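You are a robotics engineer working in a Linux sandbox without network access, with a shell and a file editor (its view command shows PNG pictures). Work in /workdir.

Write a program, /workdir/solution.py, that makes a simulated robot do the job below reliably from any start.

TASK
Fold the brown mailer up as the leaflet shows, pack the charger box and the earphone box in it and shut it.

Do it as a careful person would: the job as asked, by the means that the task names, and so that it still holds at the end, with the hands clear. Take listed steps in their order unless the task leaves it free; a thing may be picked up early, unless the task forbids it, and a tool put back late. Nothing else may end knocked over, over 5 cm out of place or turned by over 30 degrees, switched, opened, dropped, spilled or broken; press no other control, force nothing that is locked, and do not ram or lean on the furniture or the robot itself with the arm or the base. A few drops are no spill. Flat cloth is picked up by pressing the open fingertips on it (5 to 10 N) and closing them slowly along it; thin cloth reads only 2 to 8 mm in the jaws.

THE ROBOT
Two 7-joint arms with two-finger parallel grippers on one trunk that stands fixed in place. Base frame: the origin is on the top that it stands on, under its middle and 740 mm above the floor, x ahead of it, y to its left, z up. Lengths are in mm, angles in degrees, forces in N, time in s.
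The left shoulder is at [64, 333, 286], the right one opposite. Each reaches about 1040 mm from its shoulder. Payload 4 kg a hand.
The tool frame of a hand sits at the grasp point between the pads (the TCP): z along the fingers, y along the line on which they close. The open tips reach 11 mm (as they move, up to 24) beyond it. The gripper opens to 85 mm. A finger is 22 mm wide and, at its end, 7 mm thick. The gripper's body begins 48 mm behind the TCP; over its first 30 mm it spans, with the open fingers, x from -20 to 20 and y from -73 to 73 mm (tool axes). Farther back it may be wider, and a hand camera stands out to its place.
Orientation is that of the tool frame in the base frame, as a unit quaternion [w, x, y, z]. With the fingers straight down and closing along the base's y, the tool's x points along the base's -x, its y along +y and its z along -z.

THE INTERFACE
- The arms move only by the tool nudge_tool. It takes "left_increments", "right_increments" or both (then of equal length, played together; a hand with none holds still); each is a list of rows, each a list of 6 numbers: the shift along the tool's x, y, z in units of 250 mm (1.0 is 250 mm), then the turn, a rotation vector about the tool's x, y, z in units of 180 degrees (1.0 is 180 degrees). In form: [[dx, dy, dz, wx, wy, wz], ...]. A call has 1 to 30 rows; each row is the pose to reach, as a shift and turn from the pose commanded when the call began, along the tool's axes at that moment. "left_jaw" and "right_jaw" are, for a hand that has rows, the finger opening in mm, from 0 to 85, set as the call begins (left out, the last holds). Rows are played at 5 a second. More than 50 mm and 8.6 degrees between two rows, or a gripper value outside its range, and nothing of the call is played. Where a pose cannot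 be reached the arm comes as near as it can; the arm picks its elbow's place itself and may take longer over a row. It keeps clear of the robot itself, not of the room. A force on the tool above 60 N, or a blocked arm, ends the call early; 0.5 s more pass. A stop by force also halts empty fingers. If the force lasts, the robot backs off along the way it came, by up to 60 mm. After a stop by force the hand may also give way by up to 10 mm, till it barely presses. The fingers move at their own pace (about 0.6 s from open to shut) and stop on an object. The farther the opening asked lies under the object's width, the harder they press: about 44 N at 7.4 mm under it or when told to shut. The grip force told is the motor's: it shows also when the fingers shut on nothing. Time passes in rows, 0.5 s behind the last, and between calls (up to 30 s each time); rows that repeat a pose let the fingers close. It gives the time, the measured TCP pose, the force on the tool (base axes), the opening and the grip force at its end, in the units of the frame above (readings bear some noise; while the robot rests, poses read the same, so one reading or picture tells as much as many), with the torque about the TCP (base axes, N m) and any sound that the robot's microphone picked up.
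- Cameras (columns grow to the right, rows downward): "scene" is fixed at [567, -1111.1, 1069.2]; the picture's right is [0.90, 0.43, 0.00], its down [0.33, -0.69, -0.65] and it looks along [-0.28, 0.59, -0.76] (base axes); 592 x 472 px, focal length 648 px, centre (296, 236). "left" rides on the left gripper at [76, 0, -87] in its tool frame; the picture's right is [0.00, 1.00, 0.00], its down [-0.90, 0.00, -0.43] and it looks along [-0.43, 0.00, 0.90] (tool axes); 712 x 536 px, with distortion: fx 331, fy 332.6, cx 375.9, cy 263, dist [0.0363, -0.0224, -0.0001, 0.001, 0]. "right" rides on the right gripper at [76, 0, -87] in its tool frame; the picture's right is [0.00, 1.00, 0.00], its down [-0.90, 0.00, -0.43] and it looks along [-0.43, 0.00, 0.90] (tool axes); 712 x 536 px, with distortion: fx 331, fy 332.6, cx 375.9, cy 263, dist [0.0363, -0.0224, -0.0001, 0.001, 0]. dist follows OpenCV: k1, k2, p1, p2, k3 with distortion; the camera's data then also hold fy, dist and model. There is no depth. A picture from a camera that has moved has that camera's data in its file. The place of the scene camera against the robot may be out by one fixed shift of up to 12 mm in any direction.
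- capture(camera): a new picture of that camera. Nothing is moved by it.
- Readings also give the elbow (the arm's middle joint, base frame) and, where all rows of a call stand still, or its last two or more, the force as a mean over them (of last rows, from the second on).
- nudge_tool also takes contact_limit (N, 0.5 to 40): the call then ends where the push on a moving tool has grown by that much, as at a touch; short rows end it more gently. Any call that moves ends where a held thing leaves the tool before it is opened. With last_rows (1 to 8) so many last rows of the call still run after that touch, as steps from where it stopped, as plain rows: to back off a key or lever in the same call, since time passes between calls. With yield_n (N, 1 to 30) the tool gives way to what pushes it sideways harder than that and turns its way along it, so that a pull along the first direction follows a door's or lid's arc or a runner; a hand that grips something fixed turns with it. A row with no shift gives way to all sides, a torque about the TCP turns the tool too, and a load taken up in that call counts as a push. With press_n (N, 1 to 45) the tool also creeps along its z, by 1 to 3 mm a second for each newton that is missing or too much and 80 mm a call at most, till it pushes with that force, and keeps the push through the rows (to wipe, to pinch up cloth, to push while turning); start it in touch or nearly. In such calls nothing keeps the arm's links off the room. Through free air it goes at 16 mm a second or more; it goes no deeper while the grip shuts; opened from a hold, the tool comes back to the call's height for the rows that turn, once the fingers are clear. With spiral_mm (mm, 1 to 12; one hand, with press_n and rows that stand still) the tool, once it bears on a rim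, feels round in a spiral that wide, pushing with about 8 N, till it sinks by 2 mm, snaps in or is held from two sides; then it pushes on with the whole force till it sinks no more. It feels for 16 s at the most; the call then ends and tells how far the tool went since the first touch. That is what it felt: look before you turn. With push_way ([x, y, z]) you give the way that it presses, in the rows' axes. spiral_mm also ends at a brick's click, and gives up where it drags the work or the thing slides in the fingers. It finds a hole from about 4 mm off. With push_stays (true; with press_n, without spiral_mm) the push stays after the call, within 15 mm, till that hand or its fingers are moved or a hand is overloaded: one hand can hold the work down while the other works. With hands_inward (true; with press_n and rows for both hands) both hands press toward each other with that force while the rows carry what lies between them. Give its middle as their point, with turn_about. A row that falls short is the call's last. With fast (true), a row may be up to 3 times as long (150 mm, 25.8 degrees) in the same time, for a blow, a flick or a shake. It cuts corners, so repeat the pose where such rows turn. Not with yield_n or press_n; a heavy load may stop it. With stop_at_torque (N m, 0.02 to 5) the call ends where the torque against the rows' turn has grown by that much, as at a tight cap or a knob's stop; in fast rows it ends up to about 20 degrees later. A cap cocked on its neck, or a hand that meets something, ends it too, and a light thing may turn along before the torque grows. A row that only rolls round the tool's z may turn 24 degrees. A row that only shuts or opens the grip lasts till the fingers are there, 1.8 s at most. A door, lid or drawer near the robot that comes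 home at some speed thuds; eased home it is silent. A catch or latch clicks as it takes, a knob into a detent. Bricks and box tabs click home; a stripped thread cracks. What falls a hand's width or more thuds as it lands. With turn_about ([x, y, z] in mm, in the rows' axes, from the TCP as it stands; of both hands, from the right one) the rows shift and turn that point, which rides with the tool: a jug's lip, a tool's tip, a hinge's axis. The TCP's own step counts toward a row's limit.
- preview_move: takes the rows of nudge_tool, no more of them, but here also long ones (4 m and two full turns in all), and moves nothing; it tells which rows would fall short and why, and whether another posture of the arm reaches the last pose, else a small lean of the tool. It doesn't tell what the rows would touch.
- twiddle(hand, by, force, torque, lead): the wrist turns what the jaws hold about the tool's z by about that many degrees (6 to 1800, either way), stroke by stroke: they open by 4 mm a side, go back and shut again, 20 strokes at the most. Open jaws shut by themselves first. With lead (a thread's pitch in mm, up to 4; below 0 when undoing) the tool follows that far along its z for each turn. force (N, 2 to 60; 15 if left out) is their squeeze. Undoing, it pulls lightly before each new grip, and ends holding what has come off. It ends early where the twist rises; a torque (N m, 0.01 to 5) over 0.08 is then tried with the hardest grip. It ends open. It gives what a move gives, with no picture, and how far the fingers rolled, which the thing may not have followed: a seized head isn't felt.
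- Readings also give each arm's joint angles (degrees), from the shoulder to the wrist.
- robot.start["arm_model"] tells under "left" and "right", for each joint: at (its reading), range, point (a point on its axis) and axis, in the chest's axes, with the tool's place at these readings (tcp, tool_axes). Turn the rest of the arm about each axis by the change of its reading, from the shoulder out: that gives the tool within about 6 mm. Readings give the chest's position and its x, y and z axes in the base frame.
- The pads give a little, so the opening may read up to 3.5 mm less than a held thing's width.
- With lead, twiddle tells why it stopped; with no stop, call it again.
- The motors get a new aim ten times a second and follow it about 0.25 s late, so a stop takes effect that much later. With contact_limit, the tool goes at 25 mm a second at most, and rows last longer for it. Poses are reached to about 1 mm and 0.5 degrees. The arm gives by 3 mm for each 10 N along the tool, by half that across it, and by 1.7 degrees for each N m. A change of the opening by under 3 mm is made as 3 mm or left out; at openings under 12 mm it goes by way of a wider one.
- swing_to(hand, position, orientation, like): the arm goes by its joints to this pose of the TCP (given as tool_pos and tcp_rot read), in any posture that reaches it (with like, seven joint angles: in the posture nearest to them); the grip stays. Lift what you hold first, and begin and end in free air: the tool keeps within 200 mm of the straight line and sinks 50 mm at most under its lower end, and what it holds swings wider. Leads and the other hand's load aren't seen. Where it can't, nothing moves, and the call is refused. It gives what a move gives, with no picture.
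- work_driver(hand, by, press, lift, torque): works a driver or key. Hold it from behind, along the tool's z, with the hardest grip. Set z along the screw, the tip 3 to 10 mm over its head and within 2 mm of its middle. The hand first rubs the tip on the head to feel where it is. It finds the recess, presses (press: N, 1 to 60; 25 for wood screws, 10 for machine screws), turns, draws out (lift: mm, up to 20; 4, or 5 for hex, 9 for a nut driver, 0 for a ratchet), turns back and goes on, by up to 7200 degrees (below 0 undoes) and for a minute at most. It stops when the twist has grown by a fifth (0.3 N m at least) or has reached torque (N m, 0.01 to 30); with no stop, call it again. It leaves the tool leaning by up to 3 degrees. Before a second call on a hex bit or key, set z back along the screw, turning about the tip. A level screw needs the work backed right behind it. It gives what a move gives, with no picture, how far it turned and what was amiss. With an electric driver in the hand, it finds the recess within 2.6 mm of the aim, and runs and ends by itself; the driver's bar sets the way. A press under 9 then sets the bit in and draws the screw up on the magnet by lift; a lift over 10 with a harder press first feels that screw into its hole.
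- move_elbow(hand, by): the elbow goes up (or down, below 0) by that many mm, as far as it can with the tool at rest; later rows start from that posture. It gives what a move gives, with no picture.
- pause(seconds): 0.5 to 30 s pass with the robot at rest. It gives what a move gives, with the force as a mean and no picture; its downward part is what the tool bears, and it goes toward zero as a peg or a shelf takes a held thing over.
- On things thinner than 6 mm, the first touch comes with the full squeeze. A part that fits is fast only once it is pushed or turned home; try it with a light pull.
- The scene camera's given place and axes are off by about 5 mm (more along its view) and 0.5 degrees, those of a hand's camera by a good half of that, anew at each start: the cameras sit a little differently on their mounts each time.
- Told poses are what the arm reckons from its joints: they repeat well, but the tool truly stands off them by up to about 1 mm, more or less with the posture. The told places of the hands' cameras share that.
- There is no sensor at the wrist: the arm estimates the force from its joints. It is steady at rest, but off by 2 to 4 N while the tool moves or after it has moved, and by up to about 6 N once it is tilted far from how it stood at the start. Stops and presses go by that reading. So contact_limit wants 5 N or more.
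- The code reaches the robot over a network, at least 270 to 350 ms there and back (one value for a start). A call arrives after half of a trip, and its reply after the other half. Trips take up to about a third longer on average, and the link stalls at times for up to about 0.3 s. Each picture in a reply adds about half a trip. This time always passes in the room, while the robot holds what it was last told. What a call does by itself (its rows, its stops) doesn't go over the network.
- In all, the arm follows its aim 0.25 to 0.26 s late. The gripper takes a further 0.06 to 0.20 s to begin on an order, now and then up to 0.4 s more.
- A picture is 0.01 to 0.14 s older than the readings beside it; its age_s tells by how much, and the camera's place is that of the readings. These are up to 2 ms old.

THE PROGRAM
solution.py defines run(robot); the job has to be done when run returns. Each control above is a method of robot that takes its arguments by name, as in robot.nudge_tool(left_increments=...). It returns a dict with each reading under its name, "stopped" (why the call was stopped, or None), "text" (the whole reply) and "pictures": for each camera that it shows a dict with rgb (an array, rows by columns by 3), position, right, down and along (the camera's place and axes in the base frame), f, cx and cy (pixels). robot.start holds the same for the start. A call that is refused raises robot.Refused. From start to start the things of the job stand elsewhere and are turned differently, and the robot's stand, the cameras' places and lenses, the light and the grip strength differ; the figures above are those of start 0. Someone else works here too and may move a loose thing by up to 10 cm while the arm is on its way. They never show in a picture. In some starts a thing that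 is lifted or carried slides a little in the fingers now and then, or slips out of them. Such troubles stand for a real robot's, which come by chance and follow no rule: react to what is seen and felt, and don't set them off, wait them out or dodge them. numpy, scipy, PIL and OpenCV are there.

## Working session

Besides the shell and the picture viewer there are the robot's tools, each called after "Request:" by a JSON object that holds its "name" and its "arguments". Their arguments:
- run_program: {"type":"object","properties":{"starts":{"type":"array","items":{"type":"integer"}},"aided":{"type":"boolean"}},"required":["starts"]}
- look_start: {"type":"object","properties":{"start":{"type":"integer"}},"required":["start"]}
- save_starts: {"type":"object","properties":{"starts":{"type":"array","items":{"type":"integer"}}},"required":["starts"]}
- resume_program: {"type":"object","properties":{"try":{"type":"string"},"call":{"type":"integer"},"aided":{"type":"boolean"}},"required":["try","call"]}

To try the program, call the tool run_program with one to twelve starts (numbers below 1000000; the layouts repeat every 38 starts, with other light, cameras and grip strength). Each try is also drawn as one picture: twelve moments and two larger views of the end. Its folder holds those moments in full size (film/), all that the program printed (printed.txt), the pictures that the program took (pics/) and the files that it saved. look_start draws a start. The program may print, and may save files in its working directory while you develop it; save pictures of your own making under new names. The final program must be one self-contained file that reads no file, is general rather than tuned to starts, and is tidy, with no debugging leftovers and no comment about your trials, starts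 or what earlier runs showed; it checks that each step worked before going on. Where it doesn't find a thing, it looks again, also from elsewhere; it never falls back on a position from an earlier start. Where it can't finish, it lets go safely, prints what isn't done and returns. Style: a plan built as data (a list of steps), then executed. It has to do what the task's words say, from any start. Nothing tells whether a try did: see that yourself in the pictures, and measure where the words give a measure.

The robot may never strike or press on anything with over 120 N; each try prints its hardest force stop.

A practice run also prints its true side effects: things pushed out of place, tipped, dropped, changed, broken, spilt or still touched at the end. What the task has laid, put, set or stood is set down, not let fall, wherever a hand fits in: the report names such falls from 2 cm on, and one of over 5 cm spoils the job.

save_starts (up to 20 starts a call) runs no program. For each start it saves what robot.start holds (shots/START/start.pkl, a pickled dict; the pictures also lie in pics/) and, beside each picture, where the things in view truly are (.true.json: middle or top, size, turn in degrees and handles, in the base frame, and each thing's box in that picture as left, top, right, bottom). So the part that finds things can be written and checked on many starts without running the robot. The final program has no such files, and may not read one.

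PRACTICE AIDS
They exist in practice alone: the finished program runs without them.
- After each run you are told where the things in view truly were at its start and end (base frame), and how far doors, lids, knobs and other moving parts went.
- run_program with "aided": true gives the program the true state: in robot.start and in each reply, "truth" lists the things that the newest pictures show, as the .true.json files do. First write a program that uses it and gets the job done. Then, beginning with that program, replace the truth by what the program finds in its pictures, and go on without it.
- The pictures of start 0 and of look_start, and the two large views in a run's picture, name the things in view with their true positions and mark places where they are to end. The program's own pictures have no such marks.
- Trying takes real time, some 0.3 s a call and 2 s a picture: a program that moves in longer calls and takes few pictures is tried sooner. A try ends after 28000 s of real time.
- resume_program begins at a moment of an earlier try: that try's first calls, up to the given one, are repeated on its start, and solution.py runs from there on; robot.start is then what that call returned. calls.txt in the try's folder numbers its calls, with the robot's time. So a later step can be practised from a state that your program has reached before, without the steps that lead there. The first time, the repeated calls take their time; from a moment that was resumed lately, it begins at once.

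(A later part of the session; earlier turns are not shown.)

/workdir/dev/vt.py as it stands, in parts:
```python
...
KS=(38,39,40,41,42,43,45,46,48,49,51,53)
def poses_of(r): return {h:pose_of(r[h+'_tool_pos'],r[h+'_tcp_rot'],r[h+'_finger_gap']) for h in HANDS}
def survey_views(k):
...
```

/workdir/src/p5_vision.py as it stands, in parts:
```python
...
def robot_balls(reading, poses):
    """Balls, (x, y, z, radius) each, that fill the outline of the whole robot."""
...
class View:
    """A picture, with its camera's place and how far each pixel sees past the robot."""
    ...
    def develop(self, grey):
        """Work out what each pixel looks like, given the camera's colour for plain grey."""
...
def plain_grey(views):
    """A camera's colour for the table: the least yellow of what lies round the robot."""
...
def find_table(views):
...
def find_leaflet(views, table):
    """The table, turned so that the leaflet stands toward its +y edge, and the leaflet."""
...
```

```bash
cd /workdir; cat src/p6_job.py; cat dev/fake.py dev/vt.py dev/lg.sh dev/wk.sh
```

```text
# ---------------------------------------------------------------- doing the job

ASIDE = {hand: posture(hand, pose(150, 700 * SIGN[hand], 300, 0))[0] for hand in HANDS}


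class Hands:
    """Moves the hands about the scene and holds the mailer."""

    def __init__(self, robot):
        self.arms, self.scene = Arms(robot), Scene()
        self.held = None    # the hand that holds the mailer, and its pose in the mailer's frame
        self.anchor = None  # where that hand took hold

    def holds(self, hand):
        return self.held is not None and self.held[0] == hand

    def body(self, hand):
        return posture(hand, self.arms.told[hand])[0]

    def route(self, hand, goal, load=None):
        return plan_route(self.scene, hand, self.arms.told[hand], goal, self.body(OTHER[hand]), load)

    def raise_elbow(self, hand):
        if norm(self.body(hand)[ELBOW] - self.arms.reading[hand + "_elbow"]) > 70:
            self.arms.take(self.arms.robot.move_elbow(hand=hand, by=200))
        self.arms.settle(hand)

    def follow(self, hand, route):
        stopped = self.arms.play({hand: route})
        if not stopped:
            self.raise_elbow(hand)
        if stopped or norm((self.arms.told[hand] - route[-1])[:3]) > 10:
            raise Halt(f"the {hand} hand didn't get through: {stopped or 'it fell short'}")

    def make_room(self, hand, poses, always=False):
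        """Take this hand out of the way of those poses of the other hand."""
        other = posture(OTHER[hand], np.reshape(poses, (-1, 7)))[0]
        if not always and mutual_gap(other, self.body(hand)).min() > 45:
            return
        rests = with_jaw(rest_poses(hand), self.arms.told[hand][JAW])
        balls, room, _ = self.scene.reach(hand, rests)
        apart = mutual_gap(balls[:, None], other).min(-1)
        merit = (3 * np.minimum(room, 30) + np.minimum(apart, 200 if always else 90)
                 - 0.1 * norm((rests - self.arms.told[hand])[:, :4]))
        for index in [k for k in np.argsort(-merit) if room[k] > 5][:5]:
            route = self.route(hand, rests[index])
            if route is not None:
                return self.follow(hand, route)

    def travel(self, hand, goal, load=None):
        """Go through free air; the other hand makes room if it is free to."""
        if not self.holds(OTHER[hand]):
            wanted = plan_route(self.scene, hand, self.arms.told[hand], goal, ASIDE[OTHER[hand]], load)
            self.make_room(OTHER[hand], goal if wanted is None else wanted)
        route = self.route(hand, goal, load)
        if route is None:
            raise Halt(f"there is no clear way for the {hand} hand")
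        self.follow(hand, route)

    def at(self, poses):
        return placed(self.scene.mailer, poses)

    def way_in(self, hold):
        """The poses that lead down to a hold; a pinch comes over its panel's edge."""
        if backs(hold):
            return np.array([drawn_back(shifted(hold, y=14), 70), shifted(hold, y=14), hold])
        if not pinches(hold):
            return np.array([drawn_back(hold, 80), drawn_back(hold, 8)])
        name = "front wall" if hold[Y] < 0 else "flap"
        out, z = underside(self.scene.folds[name], 58)
        out *= np.sign(hold[Y])
        edge = shifted(drawn_back(hold, max(z - 8 - hold[Z], 1)), y=out)
        return np.array([drawn_back(edge, 42), edge, hold])

    def press(self, hand, force, touch=None):
        """Bear down from the pose of first touch till the force is there.  Returns the force."""
        touch = self.arms.told[hand] if touch is None else touch
        free, depth, borne = self.arms.force(hand), force / 4, 0.0
        for _ in range(6):
            if self.arms.move(hand, pressing(hand, touch, depth), 3):
                continue
            borne = (self.arms.force(hand) - free)[2]
            if borne > 0.87 * force or depth > force + 8:
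                break
            depth = min(depth * force / max(borne, 1), depth + force / 4)
        return borne

    def take_hold(self, hand, hold):
        if self.holds(hand) and norm(self.held[1] - hold) < 1:
            return
        self.let_go()
        way = self.at(self.way_in(hold))
        self.make_room(OTHER[hand], way)
        self.travel(hand, way[0])
        self.held, self.anchor = (hand, hold), unwound(hand, self.at(hold))
        self.arms.move(hand, way[1:], 15)
        if backs(hold):
            good = True
        elif pinches(hold):
            self.arms.move(hand, with_jaw(way[-1], 0))
            good = 0.5 < self.arms.gap(hand) < 8
        else:
            good = self.press(hand, HOLD_FORCE, self.at(hold)) > HOLD_FORCE / 2
        if not good:
            raise Halt(f"the {hand} hand didn't get hold of the mailer")

    def let_go(self):
        if self.held is None:
            return
        (hand, hold), self.held = self.held, None
        here = self.arms.told[hand]
        if pinches(hold):
            self.arms.move(hand, with_jaw(here, hold[JAW]))
        self.arms.move(hand, self.by_anchor(hold, self.way_in(hold)[::-1]), 20)

    def by_anchor(self, hold, poses):
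        """Poses in the mailer's frame, counted from where that hold was taken."""
        return self.at(poses) + self.anchor - self.at(hold)

    def drag(self, hand, grip, places):
        self.take_hold(hand, grip)
        path = with_jaw(placed(places, grip), 0)
        self.make_room(OTHER[hand], path, self.arms.told[OTHER[hand]][Z] < 280)
        stopped = self.arms.move(hand, path)
        self.anchor = with_jaw(self.arms.told[hand], grip[JAW])
        turn = self.anchor[YAW] - grip[YAW]
        self.scene.mailer = np.r_[self.anchor[:2] - turned(grip, turn), turn]
        if stopped:
            raise Halt(f"the mailer didn't come along: {stopped}")

    def lift_edge(self, hand, stroke):
        """Bear on a panel's edge, lift it and draw off.  Returns what went wrong, or None."""
        keys, toward = self.at(stroke.keys), self.scene.mailer[2] + stroke.toward
        way = stack(cos(toward), sin(toward), 0)
        stopped = self.arms.push(hand, keys, way, stroke.bears)
        beyond = (self.arms.told[hand] - keys[-1])[:3] @ way
        log('   edge beyond %.1f' % beyond, self.arms.told[hand][:3] - keys[-1][:3])
        self.arms.move(hand, shifted(self.arms.told[hand], *(-(30 + beyond) * way)), 10)
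        self.arms.settle(hand)
        return stopped or ("the card's edge slipped off the fingers" if beyond > 18 else None)

    def make_up(self, hand, keys):
        """Push on along the last stretch till the hand is truly at its end."""
        way = (keys[-1] - keys[-2])[:3] / norm((keys[-1] - keys[-2])[:3])
        holder, hold = self.held
        for _ in range(3):
            given = (self.arms.measured(holder) - self.anchor) * (hold[JAW] <= GRIP_OPENING)
            short = (keys[-1] + given - self.arms.measured(hand))[:3] @ way
            log('   short %.1f' % short)
            if short < 0.7 or self.arms.move(hand, shifted(self.arms.told[hand], *(short * way)), 8):
                break

    def strike(self, hand, strokes):
        tilt = 0.0
        for stroke in strokes:
            if stroke.unless and self.scene.folds[stroke.unless[0]] > stroke.unless[1]:
                continue
            if stroke.tilt != tilt:
                tilt, (holder, hold) = stroke.tilt, self.held
                self.arms.move(holder, with_jaw(self.by_anchor(hold, tilted(hold, tilt)), 0), 4, 2)
            if stroke.bears:
                trouble = self.lift_edge(hand, stroke)
            else:
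                trouble = self.arms.move(hand, self.at(stroke.keys), stroke.step)
            if trouble:
                self.arms.move(hand, drawn_back(self.arms.told[hand], 60), 15)
                raise Halt(trouble)
            if stroke.exact:
                self.make_up(hand, self.at(stroke.keys))
            if stroke.presses:
                self.press(hand, stroke.presses)
            if stroke.dwell:
                self.arms.wait(stroke.dwell)


# The left hand's poses for a first look round, clear of whatever the room may hold.
SURVEY = [pose(330, 170, 400, -90, jaw=85), pose(360, 170, 470, 0, 25, 180, 85),
          pose(320, 170, 440, 0, 20, 0, 85), pose(300, 200, 470, 90, jaw=85)]


class Watch(Hands):
    """Finds the things and keeps the scene up to date."""

    def __init__(self, robot):
        super().__init__(robot)
        self.eyes = Eyes(self.arms)

    def look(self, *cameras):
        return self.eyes.developed(self.eyes.capture(*cameras), self.scene)

    def free_hand(self, point):
        return min(HANDS, key=lambda hand: 9999 * self.holds(hand) + norm(SHOULDER[hand][:2] - point[:2]))

    def view_from(self, hand, targets, unlike=()):
        """Take a hand to where its camera sees these groups of points.  Returns its pose."""
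        start = self.arms.told[hand]
        for goal in plan_views(self.scene, hand, start, self.body(OTHER[hand]), targets, unlike)[:5]:
            if norm(goal - start) < 1:
                break
            route = self.route(hand, goal)
            if route is not None:
                self.follow(hand, route)
                break
        return self.arms.told[hand].copy()

    def card_marks(self, names=PANELS):
        shapes = outlines(self.scene.folds)
        points = np.concatenate([along_sides(shapes[name], 14)[0] for name in names])
        return to_base(self.scene.mailer, points[::len(points) // 70 + 1])

    def look_round(self):
        """Find the table, the leaflet and the blank from high up.  Returns the views."""
        arms, scene, eyes = self.arms, self.scene, self.eyes
        views = eyes.views_of(arms.robot.start)
        for count, stance in enumerate(SURVEY):
            arms.play({hand: arms.path(hand, [
                with_jaw(shifted(arms.told[hand], z=max(330 - arms.told[hand][Z], 0)), 85),
                stance * [1, SIGN[hand], 1, SIGN[hand], 1, 1, 1]]) for hand in HANDS})
            for hand in HANDS:
                self.raise_elbow(hand)
            views += eyes.capture(*CAMERAS)
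            if count:
                eyes.balance(views)
                table = find_table(eyes.developed(views, scene))
                if table is not None:
                    scene.table, scene.leaflet = find_leaflet(views, table)
                if scene.leaflet is not None:
                    scene.mailer = find_card(eyes.developed(views, scene), FLAT, (250, 0), 620,
                                             np.arange(0, 360, 5.0))
                if scene.mailer is not None:
                    return views
        raise Halt("the table, the leaflet and the flat mailer weren't all found")

    def survey(self):
        """Find everything, and learn from close views of the blank how the cameras sit."""
        scene, views = self.scene, self.look_round()
        for hand in sorted(HANDS, key=lambda hand: SIGN[hand] * scene.mailer[1]):
            first = self.view_from(hand, [self.card_marks()])
            views += self.look(hand)
            self.view_from(hand, [self.card_marks()], [first])
            views += self.look(hand)
            if SIGN[hand] * scene.mailer[1] <= 0:
                self.make_room(hand, pose(*scene.mailer[:2], 150, 0), always=True)
        fit = align(views, MAILER, np.r_[scene.mailer, np.zeros(len(PANELS))],
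                    np.r_[10, 10, 4, np.zeros(len(PANELS))], (14, 9, 6, 4, 3, 3), CAMERAS)
        scene.mailer = fit.state[:3]
        log('calibrated', scene.mailer, fit.doubt[:3], round(fit.share(), 2), self.eyes.flaws)
        for name in reversed(BOXES):
            if not self.spot_box(views, name, np.array([200, 0]), 800):
                self.seek_box(name, scene.mailer)

    def see_mailer(self, views, guesses=({},)):
        """Bring the mailer's place and folds up to date.  Returns the fit, if it is sound."""
        scene = self.scene
        fit = read_card(views, scene.mailer, scene.folds, guesses)
        if fit.sought.sum() > 60 and fit.share() < 0.45:
            place = find_card(views, folds_of(fit), scene.mailer, 160,
                              scene.mailer[2] + np.arange(-50, 51, 5.0))
            if place is not None:
                fit = max(fit, read_card(views, place, scene.folds, guesses), key=Fit.score)
        if fit.share() < 0.35:
            return None
        scene.mailer, scene.folds = fit.state[:3], folds_of(fit)
        return fit

    def inspect(self, hand, names, guesses):
        """Look at those panels, from elsewhere if need be, till their folds are known."""
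        views, stances = [], []
        for _ in range(3):
            stances.append(self.view_from(hand, [self.card_marks(names), self.card_marks()], stances))
            views += self.look(hand) if views else self.look("scene", hand)
            fit = self.see_mailer(views, guesses)
            if fit and fit.doubt[:2].max() < 1.5 and all(
                    fit.doubt[3 + NAMES.index(name)] < 3.5 for name in names):
                return
        if not fit:
            raise Halt("the mailer wasn't found where it should be")

    def spot_box(self, views, name, centre, reach):
        """Look for a box on the table in these views.  Returns whether it was found."""
        scene = self.scene

        def allowed(places):
            spots = places * [1, 1, 0]
            return np.min([scene.inset(spots), scene.room_gap(spots) - 20]
                          + [scene.box_gap(spots, other) - 15 for other in scene.boxes if other != name]
                          + [box_gap(to_local(scene.mailer, spots), -TRAY, TRAY)], 0) > 0
        place = find_box(views, name, centre, reach, allowed)
        if place is not None:
            last = scene.boxes.get(name, place)
            place[2] = last[2] + wrap(2 * (place[2] - last[2])) / 2
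            scene.boxes[name] = place
        return place is not None

    def spot_packed(self, views, name):
        """Look for a box in the tray in these views.  Returns whether it lies there."""
        mailer = self.scene.mailer
        place = find_box(views, name, mailer, 90, lambda places: (np.abs(
            to_local(mailer, places)[:, :2]) < TRAY[:2] - 24).all(-1), CARD)
        if place is not None:
            self.scene.packed[name] = np.r_[to_local(mailer, place)[:2], place[2] - mailer[2]]
        return place is not None

    def seek_box(self, name, near):
        """Look for a box all over the table, beginning near that place."""
        scene = self.scene
        scene.boxes.pop(name, None)
        spots = to_base(scene.table, lattice(TABLE - 140, (5, 3), 0))
        spots = spots[(scene.room_gap(spots) > 40) & (spots[:, 0] > -60) & (norm(spots) < 900)]
        for spot in [near * [1, 1, 0], *spots[np.argsort(norm(spots[:, :2] - near[:2]))]]:
            hand = self.free_hand(spot)
            self.view_from(hand, [spot + lattice((110, 110), (5, 5), 10)])
            views = self.look("scene", hand)
            hide_card(views, scene)
            if self.spot_box(views, name, spot, 340) or (
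< truncated lines 318-329 >
...bot):
        super().__init__(robot)
        self.costs = {}         # for each step, what each place of the grid would cost
        self.carried = None     # the hand that carries a box, its name, the grip, where it lay

    def grip_box(self, hand, name, grip):
        """Take a box from the table and lift it."""
        scene, expected = self.scene, self.scene.boxes[name]
        self.travel(hand, shifted(placed(expected, grip), z=70))
        if not self.spot_box(self.look(hand), name, expected, 170):
            self.seek_box(name, expected)
            raise Halt(f"the {name} wasn't where it had been")
        if norm(scene.boxes[name] - expected) > 15:
            raise Halt(f"the {name} has been moved")
        down = placed(scene.boxes[name], grip)
        above = shifted(down, z=70)
        self.carried = hand, name, grip, scene.boxes.pop(name)
        stopped = self.arms.move(hand, [above, shifted(down, z=25), down], 12)
        if not stopped:
            self.arms.move(hand, with_jaw(down, 0))
        if stopped or not self.has_box():
            self.arms.move(hand, [with_jaw(self.arms.told[hand], BOX_OPENING), above], 20)
            raise Halt(f"the {hand} hand didn't get hold of the {name}")
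        self.arms.move(hand, with_jaw(above, 0), 15)

    def has_box(self):
        hand, name = self.carried[:2]
        return self.arms.told[hand][JAW] == 0 and abs(self.arms.gap(hand) - BOXES[name][1] + 1) < 4.5

    def carry(self, goal):
        """Take the box there and see how it sits in the fingers.  Returns the grip and views."""
        hand, name, grip, home = self.carried
        self.travel(hand, with_jaw(goal, 0), load_of(name, grip))
        if not self.has_box():
            raise Halt(f"the {hand} hand has lost the {name}")
        views, shape = self.look(hand), Held(name, self.arms.measured(hand))
        fit = max((align(views, shape, grip + [along, 0, 0, 0, lean, 0, 0], np.array([5, 1, 4, 1, 8, 1, 0]),
                         (9, 6, 4, 3, 2)) for along in (0, -10, 10) for lean in (0, -12, 12)),
                  key=Fit.score)
        log('   in hand', fit.state - grip, fit.doubt, round(fit.share(), 2))
        if fit.share() > 0.5:
            grip = np.where(np.abs(fit.state - grip) > [1, 9, 1.5, 9, 2.5, 9, 9], fit.state, grip)
        self.carried = hand, name, grip, home
        axes, origin = shape.frame(grip)
        hide(views, lattice(BOXES[name][:2] / 2 - 6, (9, 5), 10) @ axes + origin, 14)
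        return grip, views

    def set_down(self, place):
        hand, name, grip, _ = self.carried
        level = [1, 1, 1, 1, 1, 0, 1]
        grip, _ = self.carry(shifted(placed(place, grip * level), z=45))
        down = with_jaw(placed(place, grip * level), 0)
        if self.arms.move(hand, [shifted(down, z=12), down], 8) and not self.has_box():
            raise Halt(f"the {hand} hand has lost the {name}")
        self.arms.move(hand, with_jaw(self.arms.told[hand], BOX_OPENING))
        self.carried, self.scene.boxes[name] = None, place
        self.arms.move(hand, with_jaw(shifted(down, z=70), BOX_OPENING), 25)

    def park(self, name, choices):
        """Move a box by the first of these choices for which there is a way through the air."""
        others = replace(self.scene, boxes={k: v for k, v in self.scene.boxes.items() if k != name})
        for hand, grip, place in choices:
            self.let_go()
            up = unwound(hand, shifted(placed(self.scene.boxes[name], grip), z=70))
            over = with_jaw(shifted(placed(place, grip * [1, 1, 1, 1, 1, 0, 1]), z=45), 0)
            legs = (self.arms.told[hand], up, None), (up, over, load_of(name, grip))
            if all(plan_route(others, hand, a, b, ASIDE[OTHER[hand]], load) is not None
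                   for a, b, load in legs):
                log('   parks', name, hand, grip, place)
                self.grip_box(hand, name, grip)
                return self.set_down(place)

    def clear(self, ground, steps):
        """Move the boxes that lie on that ground, or where they can't be taken for packing."""
        scene = self.scene
        for name in list(scene.boxes):
            ease = max(grip_room(scene, hand, name, Pack.grips).max() for hand in HANDS)
            if scene.box_gap(ground, name).min() < 22 or ease < ENOUGH:
                needed = np.r_[ground, ground_needed(scene, steps, self.costs)]
                self.park(name, plan_parking(scene, name, Pack.grips, needed))

    def make_ready(self, step, later):
        """Draw the mailer to where there is room for the step, and clear the ground for it."""
        scene = self.scene
        if handles(scene.folds) and step.rooms(scene, scene.mailer[None])[0] < ENOUGH:
            costs = self.costs[step.name]
            if isinstance(step, Pack):
                costs = costs + cost_of(step.rooms(scene, GRID))
            legs = plan_drag(scene, costs)
            self.clear(trail(scene.folds, legs), [step, *later])
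            for hand, grip, places in legs:
                log('   drag', hand, grip, places[-1])
                self.drag(hand, grip, places)
                self.see_mailer(self.look("scene", hand))
        ground = footprint(step, scene.mailer)
        if not handles(scene.folds):
            ground = ground_needed(scene, [step, *later], self.costs)
        if isinstance(step, Fold):
            self.clear(ground, [step, *later])

    def fold(self, step):
        scene = self.scene
        room, index, way, hold = best_ways(scene, step, scene.mailer[None], self.held)[0]
        hand, strokes, hold = HANDS[int(index)], step.ways[int(way)], step.holds[int(hold)]
        log(' room %.1f' % room, hand, 'hold', hold, 'way', strokes[1].keys[0])
        if room < -8:
            raise Halt("there is no room for the hands")
        self.take_hold(OTHER[hand], hold)
        self.travel(hand, self.at(strokes[0].keys[0]))
        expected = scene.mailer
        self.see_mailer(self.look(*CAMERAS))
        if norm((scene.mailer - expected) * [1, 1, 2]) > 10:
            raise Halt("the mailer has been moved")
        log(' work')
        self.strike(hand, strokes)
        self.check(step, hand)

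    def check(self, step, hand):
        before = self.scene.folds
        guesses = [{name: before[name] + share * (angle - before[name])
                    for name, angle in step.sets.items()} for share in (1, 0.75, 0.5, 0.25, 0)]
        self.scene.folds = {**before, **step.sets}
        self.inspect(hand, list(step.goal), guesses)

    def pack(self, step):
        scene, name = self.scene, step.name
        rooms = step.choices(scene, scene.mailer[None])[0]
        index, choice = np.unravel_index(rooms.argmax(), rooms.shape)
        hand, meant = HANDS[index], step.grips[choice]
        log(' room', rooms)
        self.let_go()
        self.grip_box(hand, name, meant)
        grip, views = self.carry(self.at(step.strokes(meant)[0].keys[0]))
        if (np.abs(grip - meant) > [10, 9, 7, 9, 9, 9, 9]).any():
            raise Halt(f"the {name} has slid in the fingers")
        expected = scene.mailer
        self.see_mailer(views + self.look("scene"))
        if norm((scene.mailer - expected) * [1, 1, 2]) > 25:
            raise Halt("the mailer has been moved")
        log(' work')
        self.strike(hand, step.strokes(grip))
        self.carried = None
        self.view_from(hand, [to_base(scene.mailer, lattice((70, 40), (8, 5), 24)), self.card_marks()])
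        views = self.look("scene", hand)
        self.see_mailer(views)
        hide_card(views, scene)
        if not self.spot_packed(views, name):
            self.seek_box(name, scene.mailer)

    def recover(self, step):
        """After a mishap: free the hands, and see again where everything is."""
        self.let_go()
        if self.carried and self.has_box():
            self.set_down(self.carried[3])
        if self.carried:
            (hand, name, *_), self.carried = self.carried, None
            self.seek_box(name, self.arms.told[hand][:3])
        hand = min(HANDS, key=lambda hand: norm(self.arms.told[hand][:2] - self.scene.mailer[:2]))
        if isinstance(step, Fold):
            self.check(step, hand)
        else:
            self.inspect(hand, ["floor"], [{}])

    def reached(self, step, attempts):
        """Whether the step is done; after two attempts the least that will do is enough."""
        if isinstance(step, Pack):
            return step.name in self.scene.packed
        return all(self.scene.folds[name] >= (good if attempts < 2 else least)
                   for name, (least, good) in step.goal.items())

    def carry_out(self, step, later):
        attempts, trouble = 0, None
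        for _ in range(2 * ATTEMPTS):
            try:
                if trouble:
                    trouble = self.recover(step)
                else:
                    if step.anew and attempts:
                        before, step = step.before, step.anew(self.scene.folds)
                        step.prepare({**before, **{name: self.scene.folds[name] for name in step.sets}})
                    attempts += 1
                    self.make_ready(step, later)
                    (self.pack if isinstance(step, Pack) else self.fold)(step)
            except Halt as mishap:
                trouble = mishap
                log('HALT', mishap)
            if not trouble and self.reached(step, attempts):
                return
            if not trouble and attempts == ATTEMPTS:
                break
        raise Halt(trouble or "it didn't stay so")

    def withdraw(self):
        """Let go of everything and take both hands up and away."""
        for action in (self.let_go, lambda: self.carried and self.has_box() and self.set_down(self.carried[3]),
                       *(lambda hand=hand: self.step_back(hand) for hand in HANDS)):
            try:
                action()
            except Halt as trouble:
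                print(f"While withdrawing: {trouble}.")

    def step_back(self, hand):
        if self.scene.mailer is not None and self.arms.told[hand][Z] < 200:
            self.make_room(hand, pose(*self.scene.mailer[:2], 150, 0), always=True)


def run(robot):
    job, steps = Job(robot), None
    try:
        job.survey()
        steps = make_plan(job.scene)
        job.costs = outlook(replace(job.scene, boxes={}), steps)
        while steps:
            log('==', steps[0].name)
            job.carry_out(steps[0], steps[1:])
            steps.pop(0)
        print("The mailer is folded, packed and shut.")
    except (Halt, robot.Refused) as trouble:
        print(f"Stopped: {trouble}.  Not done:",
              ", ".join(step.name for step in steps) if steps else "the whole job")
    job.withdraw()
import sys,time
for f in ('p1_robot','p2_world','p3_steps','p4_planner','p6_job'): exec(open(f'/workdir/src/{f}.py').read())
np.set_printoptions(precision=1,suppress=True,linewidth=200)
import pickle
class Fake:
    class Refused(Exception): pass
    def __init__(s,k):
        s.start=pickle.load(open(f'/workdir/shots/{k}/start.pkl','rb')); s.state={k:v for k,v in s.start.items() if k!='pictures'}; s.n=0; s.rows=0
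        s.state['stopped']=None; s.state['text']=''
    def nudge_tool(s,**k):
        s.n+=1; st=s.state=dict(s.state)
        for h in HANDS:
            if h+'_increments' in k:
                rows=np.array(k[h+'_increments']); R=Rotation.from_quat(np.roll(st[h+'_tcp_rot'],-1)); s.rows+=len(rows)
                d=np.diff(np.r_[np.zeros((1,6)),rows],axis=0); assert norm(d[:,:3]).max()*250<50, d
                rr=Rotation.from_rotvec(np.r_[np.zeros((1,3)),rows[:,3:]]*np.pi); assert np.degrees((rr[:-1].inv()*rr[1:]).magnitude()).max()<8.6
                st[h+'_tool_pos']=st[h+'_tool_pos']+R.apply(rows[-1,:3]*250)
                st[h+'_tcp_rot']=np.roll((R*rr[-1]).as_quat(),1)
                if h+'_jaw' in k: st[h+'_finger_gap']=max(k[h+'_jaw'],2)
                p=pose_of(st[h+'_tool_pos'],st[h+'_tcp_rot'],0); b,_,j7=posture(h,p)
                st[h+'_elbow']=b[ELBOW]; st[h+'_joint angles']=[0]*6+[SIGN[h]*j7]
                st[h+'_contact_force']=[0,0,HOLD_FORCE*(p[Z]<-3)]
        return st
    def pause(s,**k): return s.state
    def move_elbow(s,**k): return s.state
import sys,time,pickle,json,glob
for f in ('p1_robot','p2_world','p3_steps','p4_planner','p5_vision'): exec(open(f'/workdir/src/{f}.py').read())
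np.set_printoptions(precision=1,suppress=True,linewidth=200)
def log(*a): print(*a)
KS=(38,39,40,41,42,43,45,46,48,49,51,53)
def poses_of(r): return {h:pose_of(r[h+'_tool_pos'],r[h+'_tcp_rot'],r[h+'_finger_gap']) for h in HANDS}
def survey_views(k):
    data,truth=pickle.load(open(f'/workdir/runs/041_start{k}/data.pkl','rb'))
    flaws={c:np.zeros(6) for c in CAMERAS}
    views=[View(c,p,robot_balls(r,poses_of(r)),flaws) for c,p,r in data]
    for c in CAMERAS:
        w=plain_grey([v for v in views if v.camera==c])
        for v in views:
            if v.camera==c: v.develop(w); v.white=w
    return views,{n:np.array([*t['centre'][:2],t['yaw']]) for n,t in truth.items() if 'centre' in t and 'yaw' in t}
def sheet(ims,cols,w=356):
    ims=[cv2.resize(np.uint8(np.clip(i,0,255)),(w,w*3//4),interpolation=cv2.INTER_AREA) for i in ims]
    while len(ims)%cols: ims.append(ims[0]*0)
    cv2.imwrite('/tmp/v.png',np.vstack([np.hstack(ims[i:i+cols]) for i in range(0,len(ims),cols)])[:,:,::-1])
def draw(v,shape,state,im=None,col=(0,255,255)):
    im=np.ascontiguousarray(np.uint8(np.clip(v.rgb*1.3,0,255))) if im is None else im
    P=shape.edges(state)[0]; px,ok=v.shows(P); ok&=shape.open_to(state,v.position)
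    for p in px[ok]: cv2.circle(im,tuple(np.int32(np.round(p*8))),8,col,-1,cv2.LINE_AA,3)
    return im
def perr(a,b,mod=360): return None if a is None or b is None else np.r_[a[:2]-b[:2],(a[2]-b[2]+mod/2)%mod-mod/2]
#!/bin/bash
# compact log view: only changed hinge values
python3 - "$@" <<'P'
import sys,re
for f in sys.argv[1:]:
    print('#####',f); last={}
    for l in open(f'/workdir/runs/{f}/log.txt'):
        l=l.rstrip()
        if l.startswith('  #'):
            cur=dict(re.findall(r' (\w+)=(-?\d+)',l)); m=re.search(r'M-?\d+,\S+ y\S+ t\S+',l)
            l2=re.sub(r' \w+=-?\d+','',l)
            if m:
                if last.get('M')==m.group(0): l2=l2.replace(m.group(0),'')
                cur['M']=m.group(0)
            ch=[f'{k}={v}' for k,v in cur.items() if k!='M' and abs(int(v)-int(last.get(k,0)))>=2]
            for k,v in cur.items():
                if k=='M' or f'{k}={v}' in ch: last[k]=v
            l=re.sub(' +',' ',l2.replace('nudge','').replace('; the commanded pose is now the measured one','')+' '+' '.join(ch))
        print(l[:230])
P
#!/bin/bash
# only the working part of the named steps
r=$1; shift
dev/lg.sh $r | awk -v pat="$1" '/^==/{on=($0~pat); w=0; if(on)print; next} on&&/^ room|HALT/{print; next} on&&/^ work/{w=1; next} on&&w&&!/move_/' | sed 's/ g0.0//; s/lag\[/[/' | cut -c1-150
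```

```bash
cd /workdir; sed -n 312,335p src/p6_job.py; nproc; free -g
```

```text
        for spot in [near * [1, 1, 0], *spots[np.argsort(norm(spots[:, :2] - near[:2]))]]:
            hand = self.free_hand(spot)
            self.view_from(hand, [spot + lattice((110, 110), (5, 5), 10)])
            views = self.look("scene", hand)
            hide_card(views, scene)
            if self.spot_box(views, name, spot, 340) or (
                    scene.folds["back wall"] > 60 and self.spot_packed(views, name)):
                return
        raise Halt(f"the {name} wasn't found")


ATTEMPTS = 5


class Job(Watch):
    """Carries out the steps, checks each and tries again where one has failed."""

    def __init__(self, robot):
        super().__init__(robot)
        self.costs = {}         # for each step, what each place of the grid would cost
        self.carried = None     # the hand that carries a box, its name, the grip, where it lay

    def grip_box(self, hand, name, grip):
        """Take a box from the table and lift it."""
2
               total        used        free      shared  buff/cache   available
Mem:               3           0           3           0           0           3
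Swap:              0           0           0
```

```bash
cd /workdir; cat dev/a0.py dev/a1.py dev/a5.py; ls runs/041_start38 runs/041_start38/pics | head -40; python3 - <<'P'
import pickle
d,t=pickle.load(open('runs/041_start38/data.pkl','rb'))
for k,v in t.items(): print(k,v)
P
```

```text
W={6:((10,100,90.),(-250,150,90.)),24:((363,-259,-45.),(455,-26,-42.))}
def truth_look(J,robot,cams=('scene',)):
    for cam in cams: robot.capture(camera=cam)
    t={x['name']:x for x in robot.truth}
    if 'brown mailer' in t:
        m=t['brown mailer']; J.scene.mailer=np.array([*m['centre'][:2],m['yaw']],float)
    for n in BOXES:
        if n in t and t[n]['centre'][2]<30: J.scene.boxes[n]=np.array([*t[n]['centre'][:2],t[n]['yaw']],float)
def setup(robot):
    robot=Spy(robot); J=Hands(robot); sc=J.scene
    truth_look(J,robot,())
    a=J.arms
    a.play({h:a.path(h,[shifted(a.told[h],z=330-a.told[h][Z]),pose(380,170*SIGN[h],330,-90*SIGN[h],0,0,85)]) for h in HANDS})
    for h in HANDS: a.settle(h)
    k=6 if sc.mailer[1]>0 else 24
    sc.table,sc.leaflet=map(np.array,W[k])
    return robot,J,sc,a
def state(J,hand,tag=''):
    m=J.arms.measured(hand); t=J.arms.told[hand]; pl=J.scene.mailer
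    log('     ',tag,'tip',to_local(pl,m[:3]),'told',to_local(pl,t[:3]),'lean',turned(m[4:6],-pl[2]),'F',to_local(pl*[0,0,1],J.arms.force(hand)),'Fo',to_local(pl*[0,0,1],J.arms.force(OTHER[hand])))

def resume(robot,k):
    robot=Spy(robot); J=Hands(robot); sc=J.scene; a=J.arms
    sc.table,sc.leaflet=map(np.array,W[k])
    for h in HANDS:
        if 1<a.gap(h)<8: a.move(h,with_jaw(a.told[h],34))
        if a.told[h][Z]<60:
            for _ in range(2):
                if not a.move(h,drawn_back(a.told[h],110-a.told[h][Z]),20): break
        a.settle(h)
    truth_look(J,robot,('scene','left','right'))
    return robot,J,sc,a
def attach(robot,k):
    robot=Spy(robot); J=Hands(robot); sc=J.scene; a=J.arms
    sc.table,sc.leaflet=map(np.array,W[k])
    for h in HANDS:
        if a.gap(h)<8: a.told[h][JAW]=0
    truth_look(J,robot,('scene','left','right'))
    return robot,J,sc,a
def hinges(robot,*names):
    log('     ',{SH[x['name'][13:]]:round(x['now'],1) for x in robot.truth if SH.get(x['name'][13:]) in names})
def plan(sc,sides=('right','left')):
    f,fr=flap_step(),front_step()
    for s in(f,fr): s.prepare(FLAT)
    r=[s.rooms(sc,sc.mailer[None])[0] for s in(f,fr)]
    first=[front_step(),flap_step()] if r[1]>r[0] else [flap_step(),front_step()]
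    steps=first+[raise_step(),back_step()]
    for k,s in enumerate(sides):
        steps+=[ear_step(s,'back'),ear_step(s,'front')]+[side_step(s)]
    steps+=[wing_step(s) for s in SIDES]+[Pack('charger box',24,48),Pack('earphone box',-26),shut_step()]
    f=FLAT
    for s in steps: s.prepare(f); f=s.after
    return steps
def do(robot,J,sc,steps,first=False):
    costs=outlook(replace(sc,boxes={}),steps)
    packs=[s for s in steps if isinstance(s,Pack)]
    def clear(ground,rest):
        for p in packs:
            if p.name in sc.boxes:
                easy=max(grip_room(sc,h,p.name,p.grips).max() for h in HANDS)
                if sc.box_gap(ground,p.name).min()<22 or easy<ENOUGH:
                    ch=plan_parking(sc,p.name,p.grips,np.r_[ground,ground_needed(sc,rest,costs)])
                    log(' park',p.name,easy,len(ch)); J.park(p.name,ch); truth_look(J,robot)
    def lab(h,n):
        keep=set(sc.boxes); truth_look(J,robot,('scene',h))
        for x in set(sc.boxes)-keep: del sc.boxes[x]
    J.look_at_box=lab
    k=0; tries=0
    while k<len(steps):
      s=steps[k]; k+=1
      try:
        log('==',s.name); sc.folds=s.before
        if k==1: clear(ground_needed(sc,steps,costs),steps)
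        if s.rooms(sc,sc.mailer[None])[0]<ENOUGH and not (first and s is steps[0]):
            c=costs[s.name]
            if s in packs: c=c+cost_of(s.rooms(sc,GRID))
            legs=plan_drag(sc,c); clear(trail(sc.folds,legs),steps[k-1:])
            for leg in legs:
                log(' drag',leg[0],leg[1],leg[2][-1]); J.drag(*leg)
            truth_look(J,robot)
        if s in packs:
            truth_look(J,robot,('scene','left','right'))
            r=s.choices(sc,sc.mailer[None])[0]; h,w=np.unravel_index(r.argmax(),r.shape); log(' room',r); log(' work')
            J.pack(HANDS[h],s.name,s.grips[w],s.ways[w]); truth_look(J,robot,('scene',HANDS[h]))
            for n in BOXES:
                if n in sc.boxes: log(' room box',n,to_local(sc.mailer,sc.boxes[n]*[1,1,0]),sc.boxes[n][2]-sc.mailer[2])
            sc.packed.append(s.name)
            for n in sc.packed: sc.boxes.pop(n,None)
            continue
        for n in sc.packed: sc.boxes.pop(n,None)
        clear(footprint(s,sc.mailer),steps[k-1:])
        b=best_ways(sc,s,sc.mailer[None],J.held)[0]
        hand=HANDS[int(b[1])]; way=s.ways[int(b[2])]; hold=s.holds[int(b[3])]
        log(' room %.1f'%b[0],hand,'hold',hold,'way',way[1].keys[0])
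        if b[0]<-5: raise Halt('no room')
        J.take_hold(OTHER[hand],hold); truth_look(J,robot,('scene',OTHER[hand])); log(' work')
        J.work(hand,way); sc.folds=s.after; truth_look(J,robot,('scene',hand))
        now={x['name'][13:]:x['now'] for x in robot.truth if 'now' in x}
        if s.name.endswith('side') and now.get(s.name[:-4]+'outer wall',90)<80: raise Halt('sprang open')
      except Halt as e:
        log('HALT',e); print('HALT',s.name,e)
        if not('moved' in str(e) or "doesn't hold" in str(e)) or tries>3: break
        tries+=1; k-=1; truth_look(J,robot,('scene','left','right'))
import pickle
def run(robot):
    a=Arms(robot); data=[]; truth={}
    def keep(r):
        for t in r.get('truth') or []: truth[t['name']]=t
        for cam,p in r['pictures'].items(): data.append((cam,p,{k:v for k,v in a.reading.items() if k not in('pictures','truth')}))
    keep(robot.start)
    for keys in ([None,(330,170,400,-90,0,0)],[(360,170,470,0,25,180)]):
        paths={}
        for h in HANDS:
            s=SIGN[h]
            paths[h]=a.path(h,[with_jaw(shifted(a.told[h],z=330-a.told[h][Z]),85) if k is None else pose(k[0],k[1]*s,k[2],k[3]*s,k[4],k[5],85) for k in keys])
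        st=a.play(paths)
        log(st,[norm((a.measured(h)-paths[h][-1])[:4]) for h in HANDS],[norm(posture(h,a.measured(h))[0][ELBOW]-a.reading[h+'_elbow']) for h in HANDS],a.reading['time_s'])
        for h in HANDS: a.settle(h)
        for cam in ('scene','left','right'): keep(robot.capture(camera=cam))
    pickle.dump((data,truth),open('data.pkl','wb'))
runs/041_start38:
calls.txt
data.pkl
film
film.png
log.txt
pics
printed.txt
solution.py

runs/041_start38/pics:
000_left.json
000_left.png
000_right.json
000_right.png
000_scene.json
000_scene.png
004_scene.json
004_scene.png
005_left.json
005_left.png
006_right.json
006_right.png
008_scene.json
008_scene.png
009_left.json
009_left.png
010_right.json
010_right.png
brown mailer {'name': 'brown mailer', 'centre': [248.0, -243.0, 2.0], 'size': [196.0, 113.0, 3.0], 'yaw': 62.0, 'tilt': 0, 'foot_top_z': [0.0, 3.0]}
charger box {'name': 'charger box', 'centre': [126.0, -701.0, 10.0], 'size': [98.0, 52.0, 20.0], 'yaw': 148.0, 'tilt': 0, 'foot_top_z': [0.0, 20.0]}
brown mailer inside {'name': 'brown mailer inside', 'top': [245.0, -241.0, 3.0], 'size': [152.0, 86.0], 'yaw': 62.0}
earphone box {'name': 'earphone box', 'centre': [153.0, 53.0, 9.0], 'size': [78.0, 50.0, 18.0], 'yaw': -46.0, 'tilt': 0, 'foot_top_z': [0.0, 18.0]}
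brown mailer right inner wall {'name': 'brown mailer right inner wall', 'centre': [341.0, -66.0, 2.0], 'handles': [[351.0, -46.0, 2.0]], 'moves': 'turns', 'axis': [0.89, -0.46, 0.0], 'pivot': [326.0, -94.0, 2.0], 'now': 0.0, 'shut_open': [90.0, 0.0]}
brown mailer right wall top {'name': 'brown mailer right wall top', 'centre': [325.0, -97.0, 2.0], 'moves': 'turns', 'axis': [0.89, -0.46, 0.0], 'pivot': [323.0, -100.0, 2.0], 'now': 0.0, 'shut_open': [90.0, 0.0]}
brown mailer right outer wall {'name': 'brown mailer right outer wall', 'centre': [309.0, -128.0, 2.0], 'moves': 'turns', 'axis': [0.89, -0.46, 0.0], 'pivot': [294.0, -156.0, 2.0], 'now': -0.0, 'shut_open': [90.0, 0.0]}
brown mailer right front ear {'name': 'brown mailer right front ear', 'centre': [381.0, -177.0, 2.0], 'handles': [[386.0, -158.0, 2.0]], 'moves': 'turns', 'axis': [0.89, -0.46, 0.0], 'pivot': [371.0, -200.0, 2.0], 'now': -0.0, 'shut_open': [90.0, 0.0]}
brown mailer right back ear {'name': 'brown mailer right back ear', 'centre': [227.0, -96.0, 2.0], 'handles': [[240.0, -81.0, 2.0]], 'moves': 'turns', 'axis': [0.89, -0.46, 0.0], 'pivot': [214.0, -117.0, 2.0], 'now': 0.0, 'shut_open': [90.0, 0.0]}
brown mailer left front ear {'name': 'brown mailer left front ear', 'centre': [269.0, -389.0, 2.0], 'handles': [[257.0, -405.0, 2.0]], 'moves': 'turns', 'axis': [-0.89, 0.46, 0.0], 'pivot': [283.0, -368.0, 2.0], 'now': -0.0, 'shut_open': [90.0, 0.0]}
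brown mailer right lid wing {'name': 'brown mailer right lid wing', 'centre': [145.0, -64.0, 2.0], 'handles': [[145.0, -38.0, 2.0]], 'moves': 'turns', 'axis': [0.89, -0.46, 0.0], 'pivot': [136.0, -85.0, 2.0], 'now': 0.0, 'shut_open': [90.0, 0.0]}
brown mailer front wall {'name': 'brown mailer front wall', 'centre': [326.0, -283.0, 2.0], 'moves': 'turns', 'axis': [-0.46, -0.89, 0.0], 'pivot': [298.0, -269.0, 2.0], 'now': 0.0, 'shut_open': [90.0, 0.0]}
brown mailer back wall {'name': 'brown mailer back wall', 'centre': [170.0, -202.0, 2.0], 'moves': 'turns', 'axis': [0.46, 0.89, 0.0], 'pivot': [198.0, -216.0, 2.0], 'now': -0.0, 'shut_open': [90.0, 0.0]}
brown mailer lid {'name': 'brown mailer lid', 'centre': [94.0, -162.0, 2.0], 'moves': 'turns', 'axis': [0.46, 0.89, 0.0], 'pivot': [142.0, -187.0, 2.0], 'now': -0.0, 'shut_open': [90.0, 0.0]}
brown mailer left outer wall {'name': 'brown mailer left outer wall', 'centre': [188.0, -358.0, 2.0], 'moves': 'turns', 'axis': [-0.89, 0.46, 0.0], 'pivot': [202.0, -330.0, 2.0], 'now': -0.0, 'shut_open': [90.0, 0.0]}
brown mailer left wall top {'name': 'brown mailer left wall top', 'centre': [172.0, -389.0, 2.0], 'moves': 'turns', 'axis': [-0.89, 0.46, 0.0], 'pivot': [173.0, -386.0, 2.0], 'now': 0.0, 'shut_open': [90.0, 0.0]}
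```

```bash
cd /workdir; cat > /tmp/l1.py <<'P'
exec(open('/workdir/dev/vt.py').read())
out={}
for k in range(38):
    st=pickle.load(open(f'/workdir/shots/{k}/start.pkl','rb'))
    flaws={c:np.zeros(6) for c in CAMERAS}
    views=[View(c,p,robot_balls(st,poses_of(st)),flaws) for c,p in st['pictures'].items()]
    if k+38 in KS: views,_=survey_views(k+38)
    else:
        for v in views:
            try: v.develop(plain_grey([v]))
            except Exception as e: v.develop(np.ones(3,np.float32))
    t=find_table(views); l=None
    if t is not None: t,l=find_leaflet(views,t)
    tr={}
    for f in glob.glob(f'/workdir/shots/{k}/pics/*.true.json'):
        j=json.load(open(f)); j=j if isinstance(j,list) else j.get('things',j)
        for x in j:
            if 'yaw' in x and 'centre' in x: tr[x['name']]=np.array([*x['centre'][:2],x['yaw']])
    out[k]=dict(table=t,leaflet=l,**tr)
    print(k,t,l,tr.get('brown mailer'),tr.get('charger box'),tr.get('earphone box'),flush=True)
pickle.dump(out,open('/workdir/dev/lay.pkl','wb'))
P
time python3 /tmp/l1.py
```

```text
0 [  15.5 -292.    89.3] [-223.3 -285.2   88.1] [ 248. -243.   62.] [ 126. -701.  148.] [153.  53. -46.]
1 [  -0.7 -160.6   89.8] [-203.3 -283.8  107.5] [ 203. -221.   78.] [ 240. -520.  161.] [ 157.  249. -140.]
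2 [335.5 264.3 225.4] [414.3  48.3 207.3] [ 239.  397. -151.] [516. 734.  68.] [  0. 170.  25.]
3 [ 7.3 23.  89.9] [-216.9  -37.    88.6] [170.  25.  84.] [ 252. -360.   64.] [179. 335. -36.]
4 [  6.5 244.7  90. ] [-212.8  170.7   84. ] [231. 289.  59.] [ 160. -120.  135.] [ 89. 605. -93.]
5 [-43.   -1.8  89.8] [-253.9  -24.6   92.5] [166. -28.  92.] [ 210. -335. -141.] [  13.  224. -137.]
6 [  2.2 175.7  90.1] [-242.7  151.6   92.9] [224.  64.  57.] [  18. -229.   14.] [182. 334. 122.]
7 [ 364.7 -233.4  -44.6] [ 582.3 -148.1  -47.6] [ 230. -406.  -54.] [  96. -102.   64.] [ 603. -584.   -9.]
8 [  2.1 221.4  90. ] [-216.4  201.5   91.3] [218. 257.  77.] [  84. -109. -104.] [  78.  663. -134.]
9 [-11.9 -95.   90.8] [-249.8 -235.8   94. ] [192. -82. 120.] [ 251. -406. -174.] [161. 254.  -9.]
10 [ 365.  -230.1  -45.2] [ 566.9 -147.1  -41.2] [ 255. -416.  -65.] [160. -51.  81.] [ 495. -569.  -77.]
11 [   2.2 -277.3   89.7] [-222.5 -362.1   85.8] [ 257. -313.  114.] [ 147. -620.  -44.] [  42. -165. -103.]
12 [  5.9 322.7 -90.1] None [231. 245.  55.] [119. -56. 114.] [  73.  760. -111.]
13 [298.  178.8 -89.5] [551.5 232.3 -88.2] [ 143.  152. -104.] [ 61. 560. 131.] [ 293. -124.  126.]
14 [  4.9 -69.   90.2] [-178.7 -197.2   96. ] [269. -85.  72.] [ 275. -467.   -6.] [ 16. 157. 177.]
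15 [ 364.1 -237.   -44.8] [493.  -26.1 -46.9] [ 285. -453.  -35.] [ 106.  -71. -130.] [ 568. -608.  161.]
16 [340.7 270.2 225.6] [436.2  42.6 222.6] [ 214.  439. -150.] [ 653.  528. -166.] [ 126.   80. -104.]
17 [  12.8 -302.5   90.5] [-199.6 -199.6   78.3] [ 188. -275.   85.] [ 268. -619.   10.] [112. 135.  92.]
18 None None [ 299. -380.  -68.] [  95.  -81. -129.] [ 552. -504.  109.]
19 [ -48.9 -243.3   90.2] [-281.2 -356.2   98.2] [ 202. -252.   87.] [ 230. -580.  -72.] [ 32. 127. 170.]
20 [  -2.3 -298.2   90.5] [-210.  -353.1  102. ] [ 191. -137.  112.] [ 234. -559.  132.] [ 72. 166. -34.]
21 [ 305.9 -121.8  -90. ] [ 549.9 -144.1  -86.3] [  74. -163.  -86.] [278. 199. 132.] [ 392. -468.  142.]
22 [ 363.6 -237.6  -44.6] [464.4 -51.  -33.5] [ 286. -411.  -79.] [ 145. -134.  -37.] [ 582. -580. -149.]
23 [280.4 -99.5 -90.2] [ 513.5 -163.5 -103.1] [ 110. -161. -106.] [146. 201. 133.] [   5. -448.  -59.]
24 None None [ 256. -310. -117.] [ 102.   70. -137.] [ 551. -562.   72.]
25 [-48.  218.8  90.1] [-278.3  234.2   81.4] [168. 194.  88.] [  17. -159.  -29.] [184. 546. 113.]
26 [   1.3 -186.3   90. ] [-211.4  -95.9   90.3] [ 244. -176.   60.] [ 295. -483.  -36.] [129. 209. -77.]
27 [ 360.1 -229.4  -44.4] [ 573.5 -149.   -44.4] [ 251. -406.   -8.] [ 119. -106.  -69.] [ 576. -573.   38.]
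28 [322.6 263.7 223.8] [456.   65.  216.2] [ 252.  456. -158.] [513. 698.  25.] [  99.  165. -177.]
29 [ 304.4 -138.4  -90. ] [570.6 -94.7 -89.6] [ 225. -241.   53.] [ 16. 129. -28.] [ 212. -519. -175.]
30 [-0.6 36.8 90.5] [-233.9   47.9  104.1] [218. -23. 101.] [ 233. -390.  -38.] [ 69. 160. 177.]
31 [  7.  277.1  90.1] [-227.2  264.8   85.4] [259. 207. 101.] [  84. -185.  -50.] [236. 593. -47.]
32 [ 3.2 24.6 90.1] [-248.1   44.6  100.3] [171.  32.  50.] [ 197. -376.  -17.] [171. 351.   6.]
33 [-47.2 152.3  89.9] [-271.1  261.7   93.8] [217. 165. 112.] [  16. -195. -147.] [ 14. 470. -54.]
34 [337.2 270.  225.3] [568.  199.7 234.7] [ 248.  461. -120.] [ 478.  658. -165.] [  66.  137. -159.]
35 [ 365.7 -226.   -45.3] [ 551.  -112.7  -31.5] [ 279. -416.  -24.] [164.  47. -91.] [ 494. -627.  -48.]
36 [   2.7 -182.7   90.1] [-190.9 -287.9  103.8] [ 258. -216.   59.] [ 233. -515.  -52.] None
37 [  11.6 -178.    89.9] [-205.8 -157.2   79.5] [ 180. -119.   77.] [ 206. -641.  -19.] [139. 223. -12.]
real	0m34.834s
user	0m34.214s
sys	0m0.506s
```

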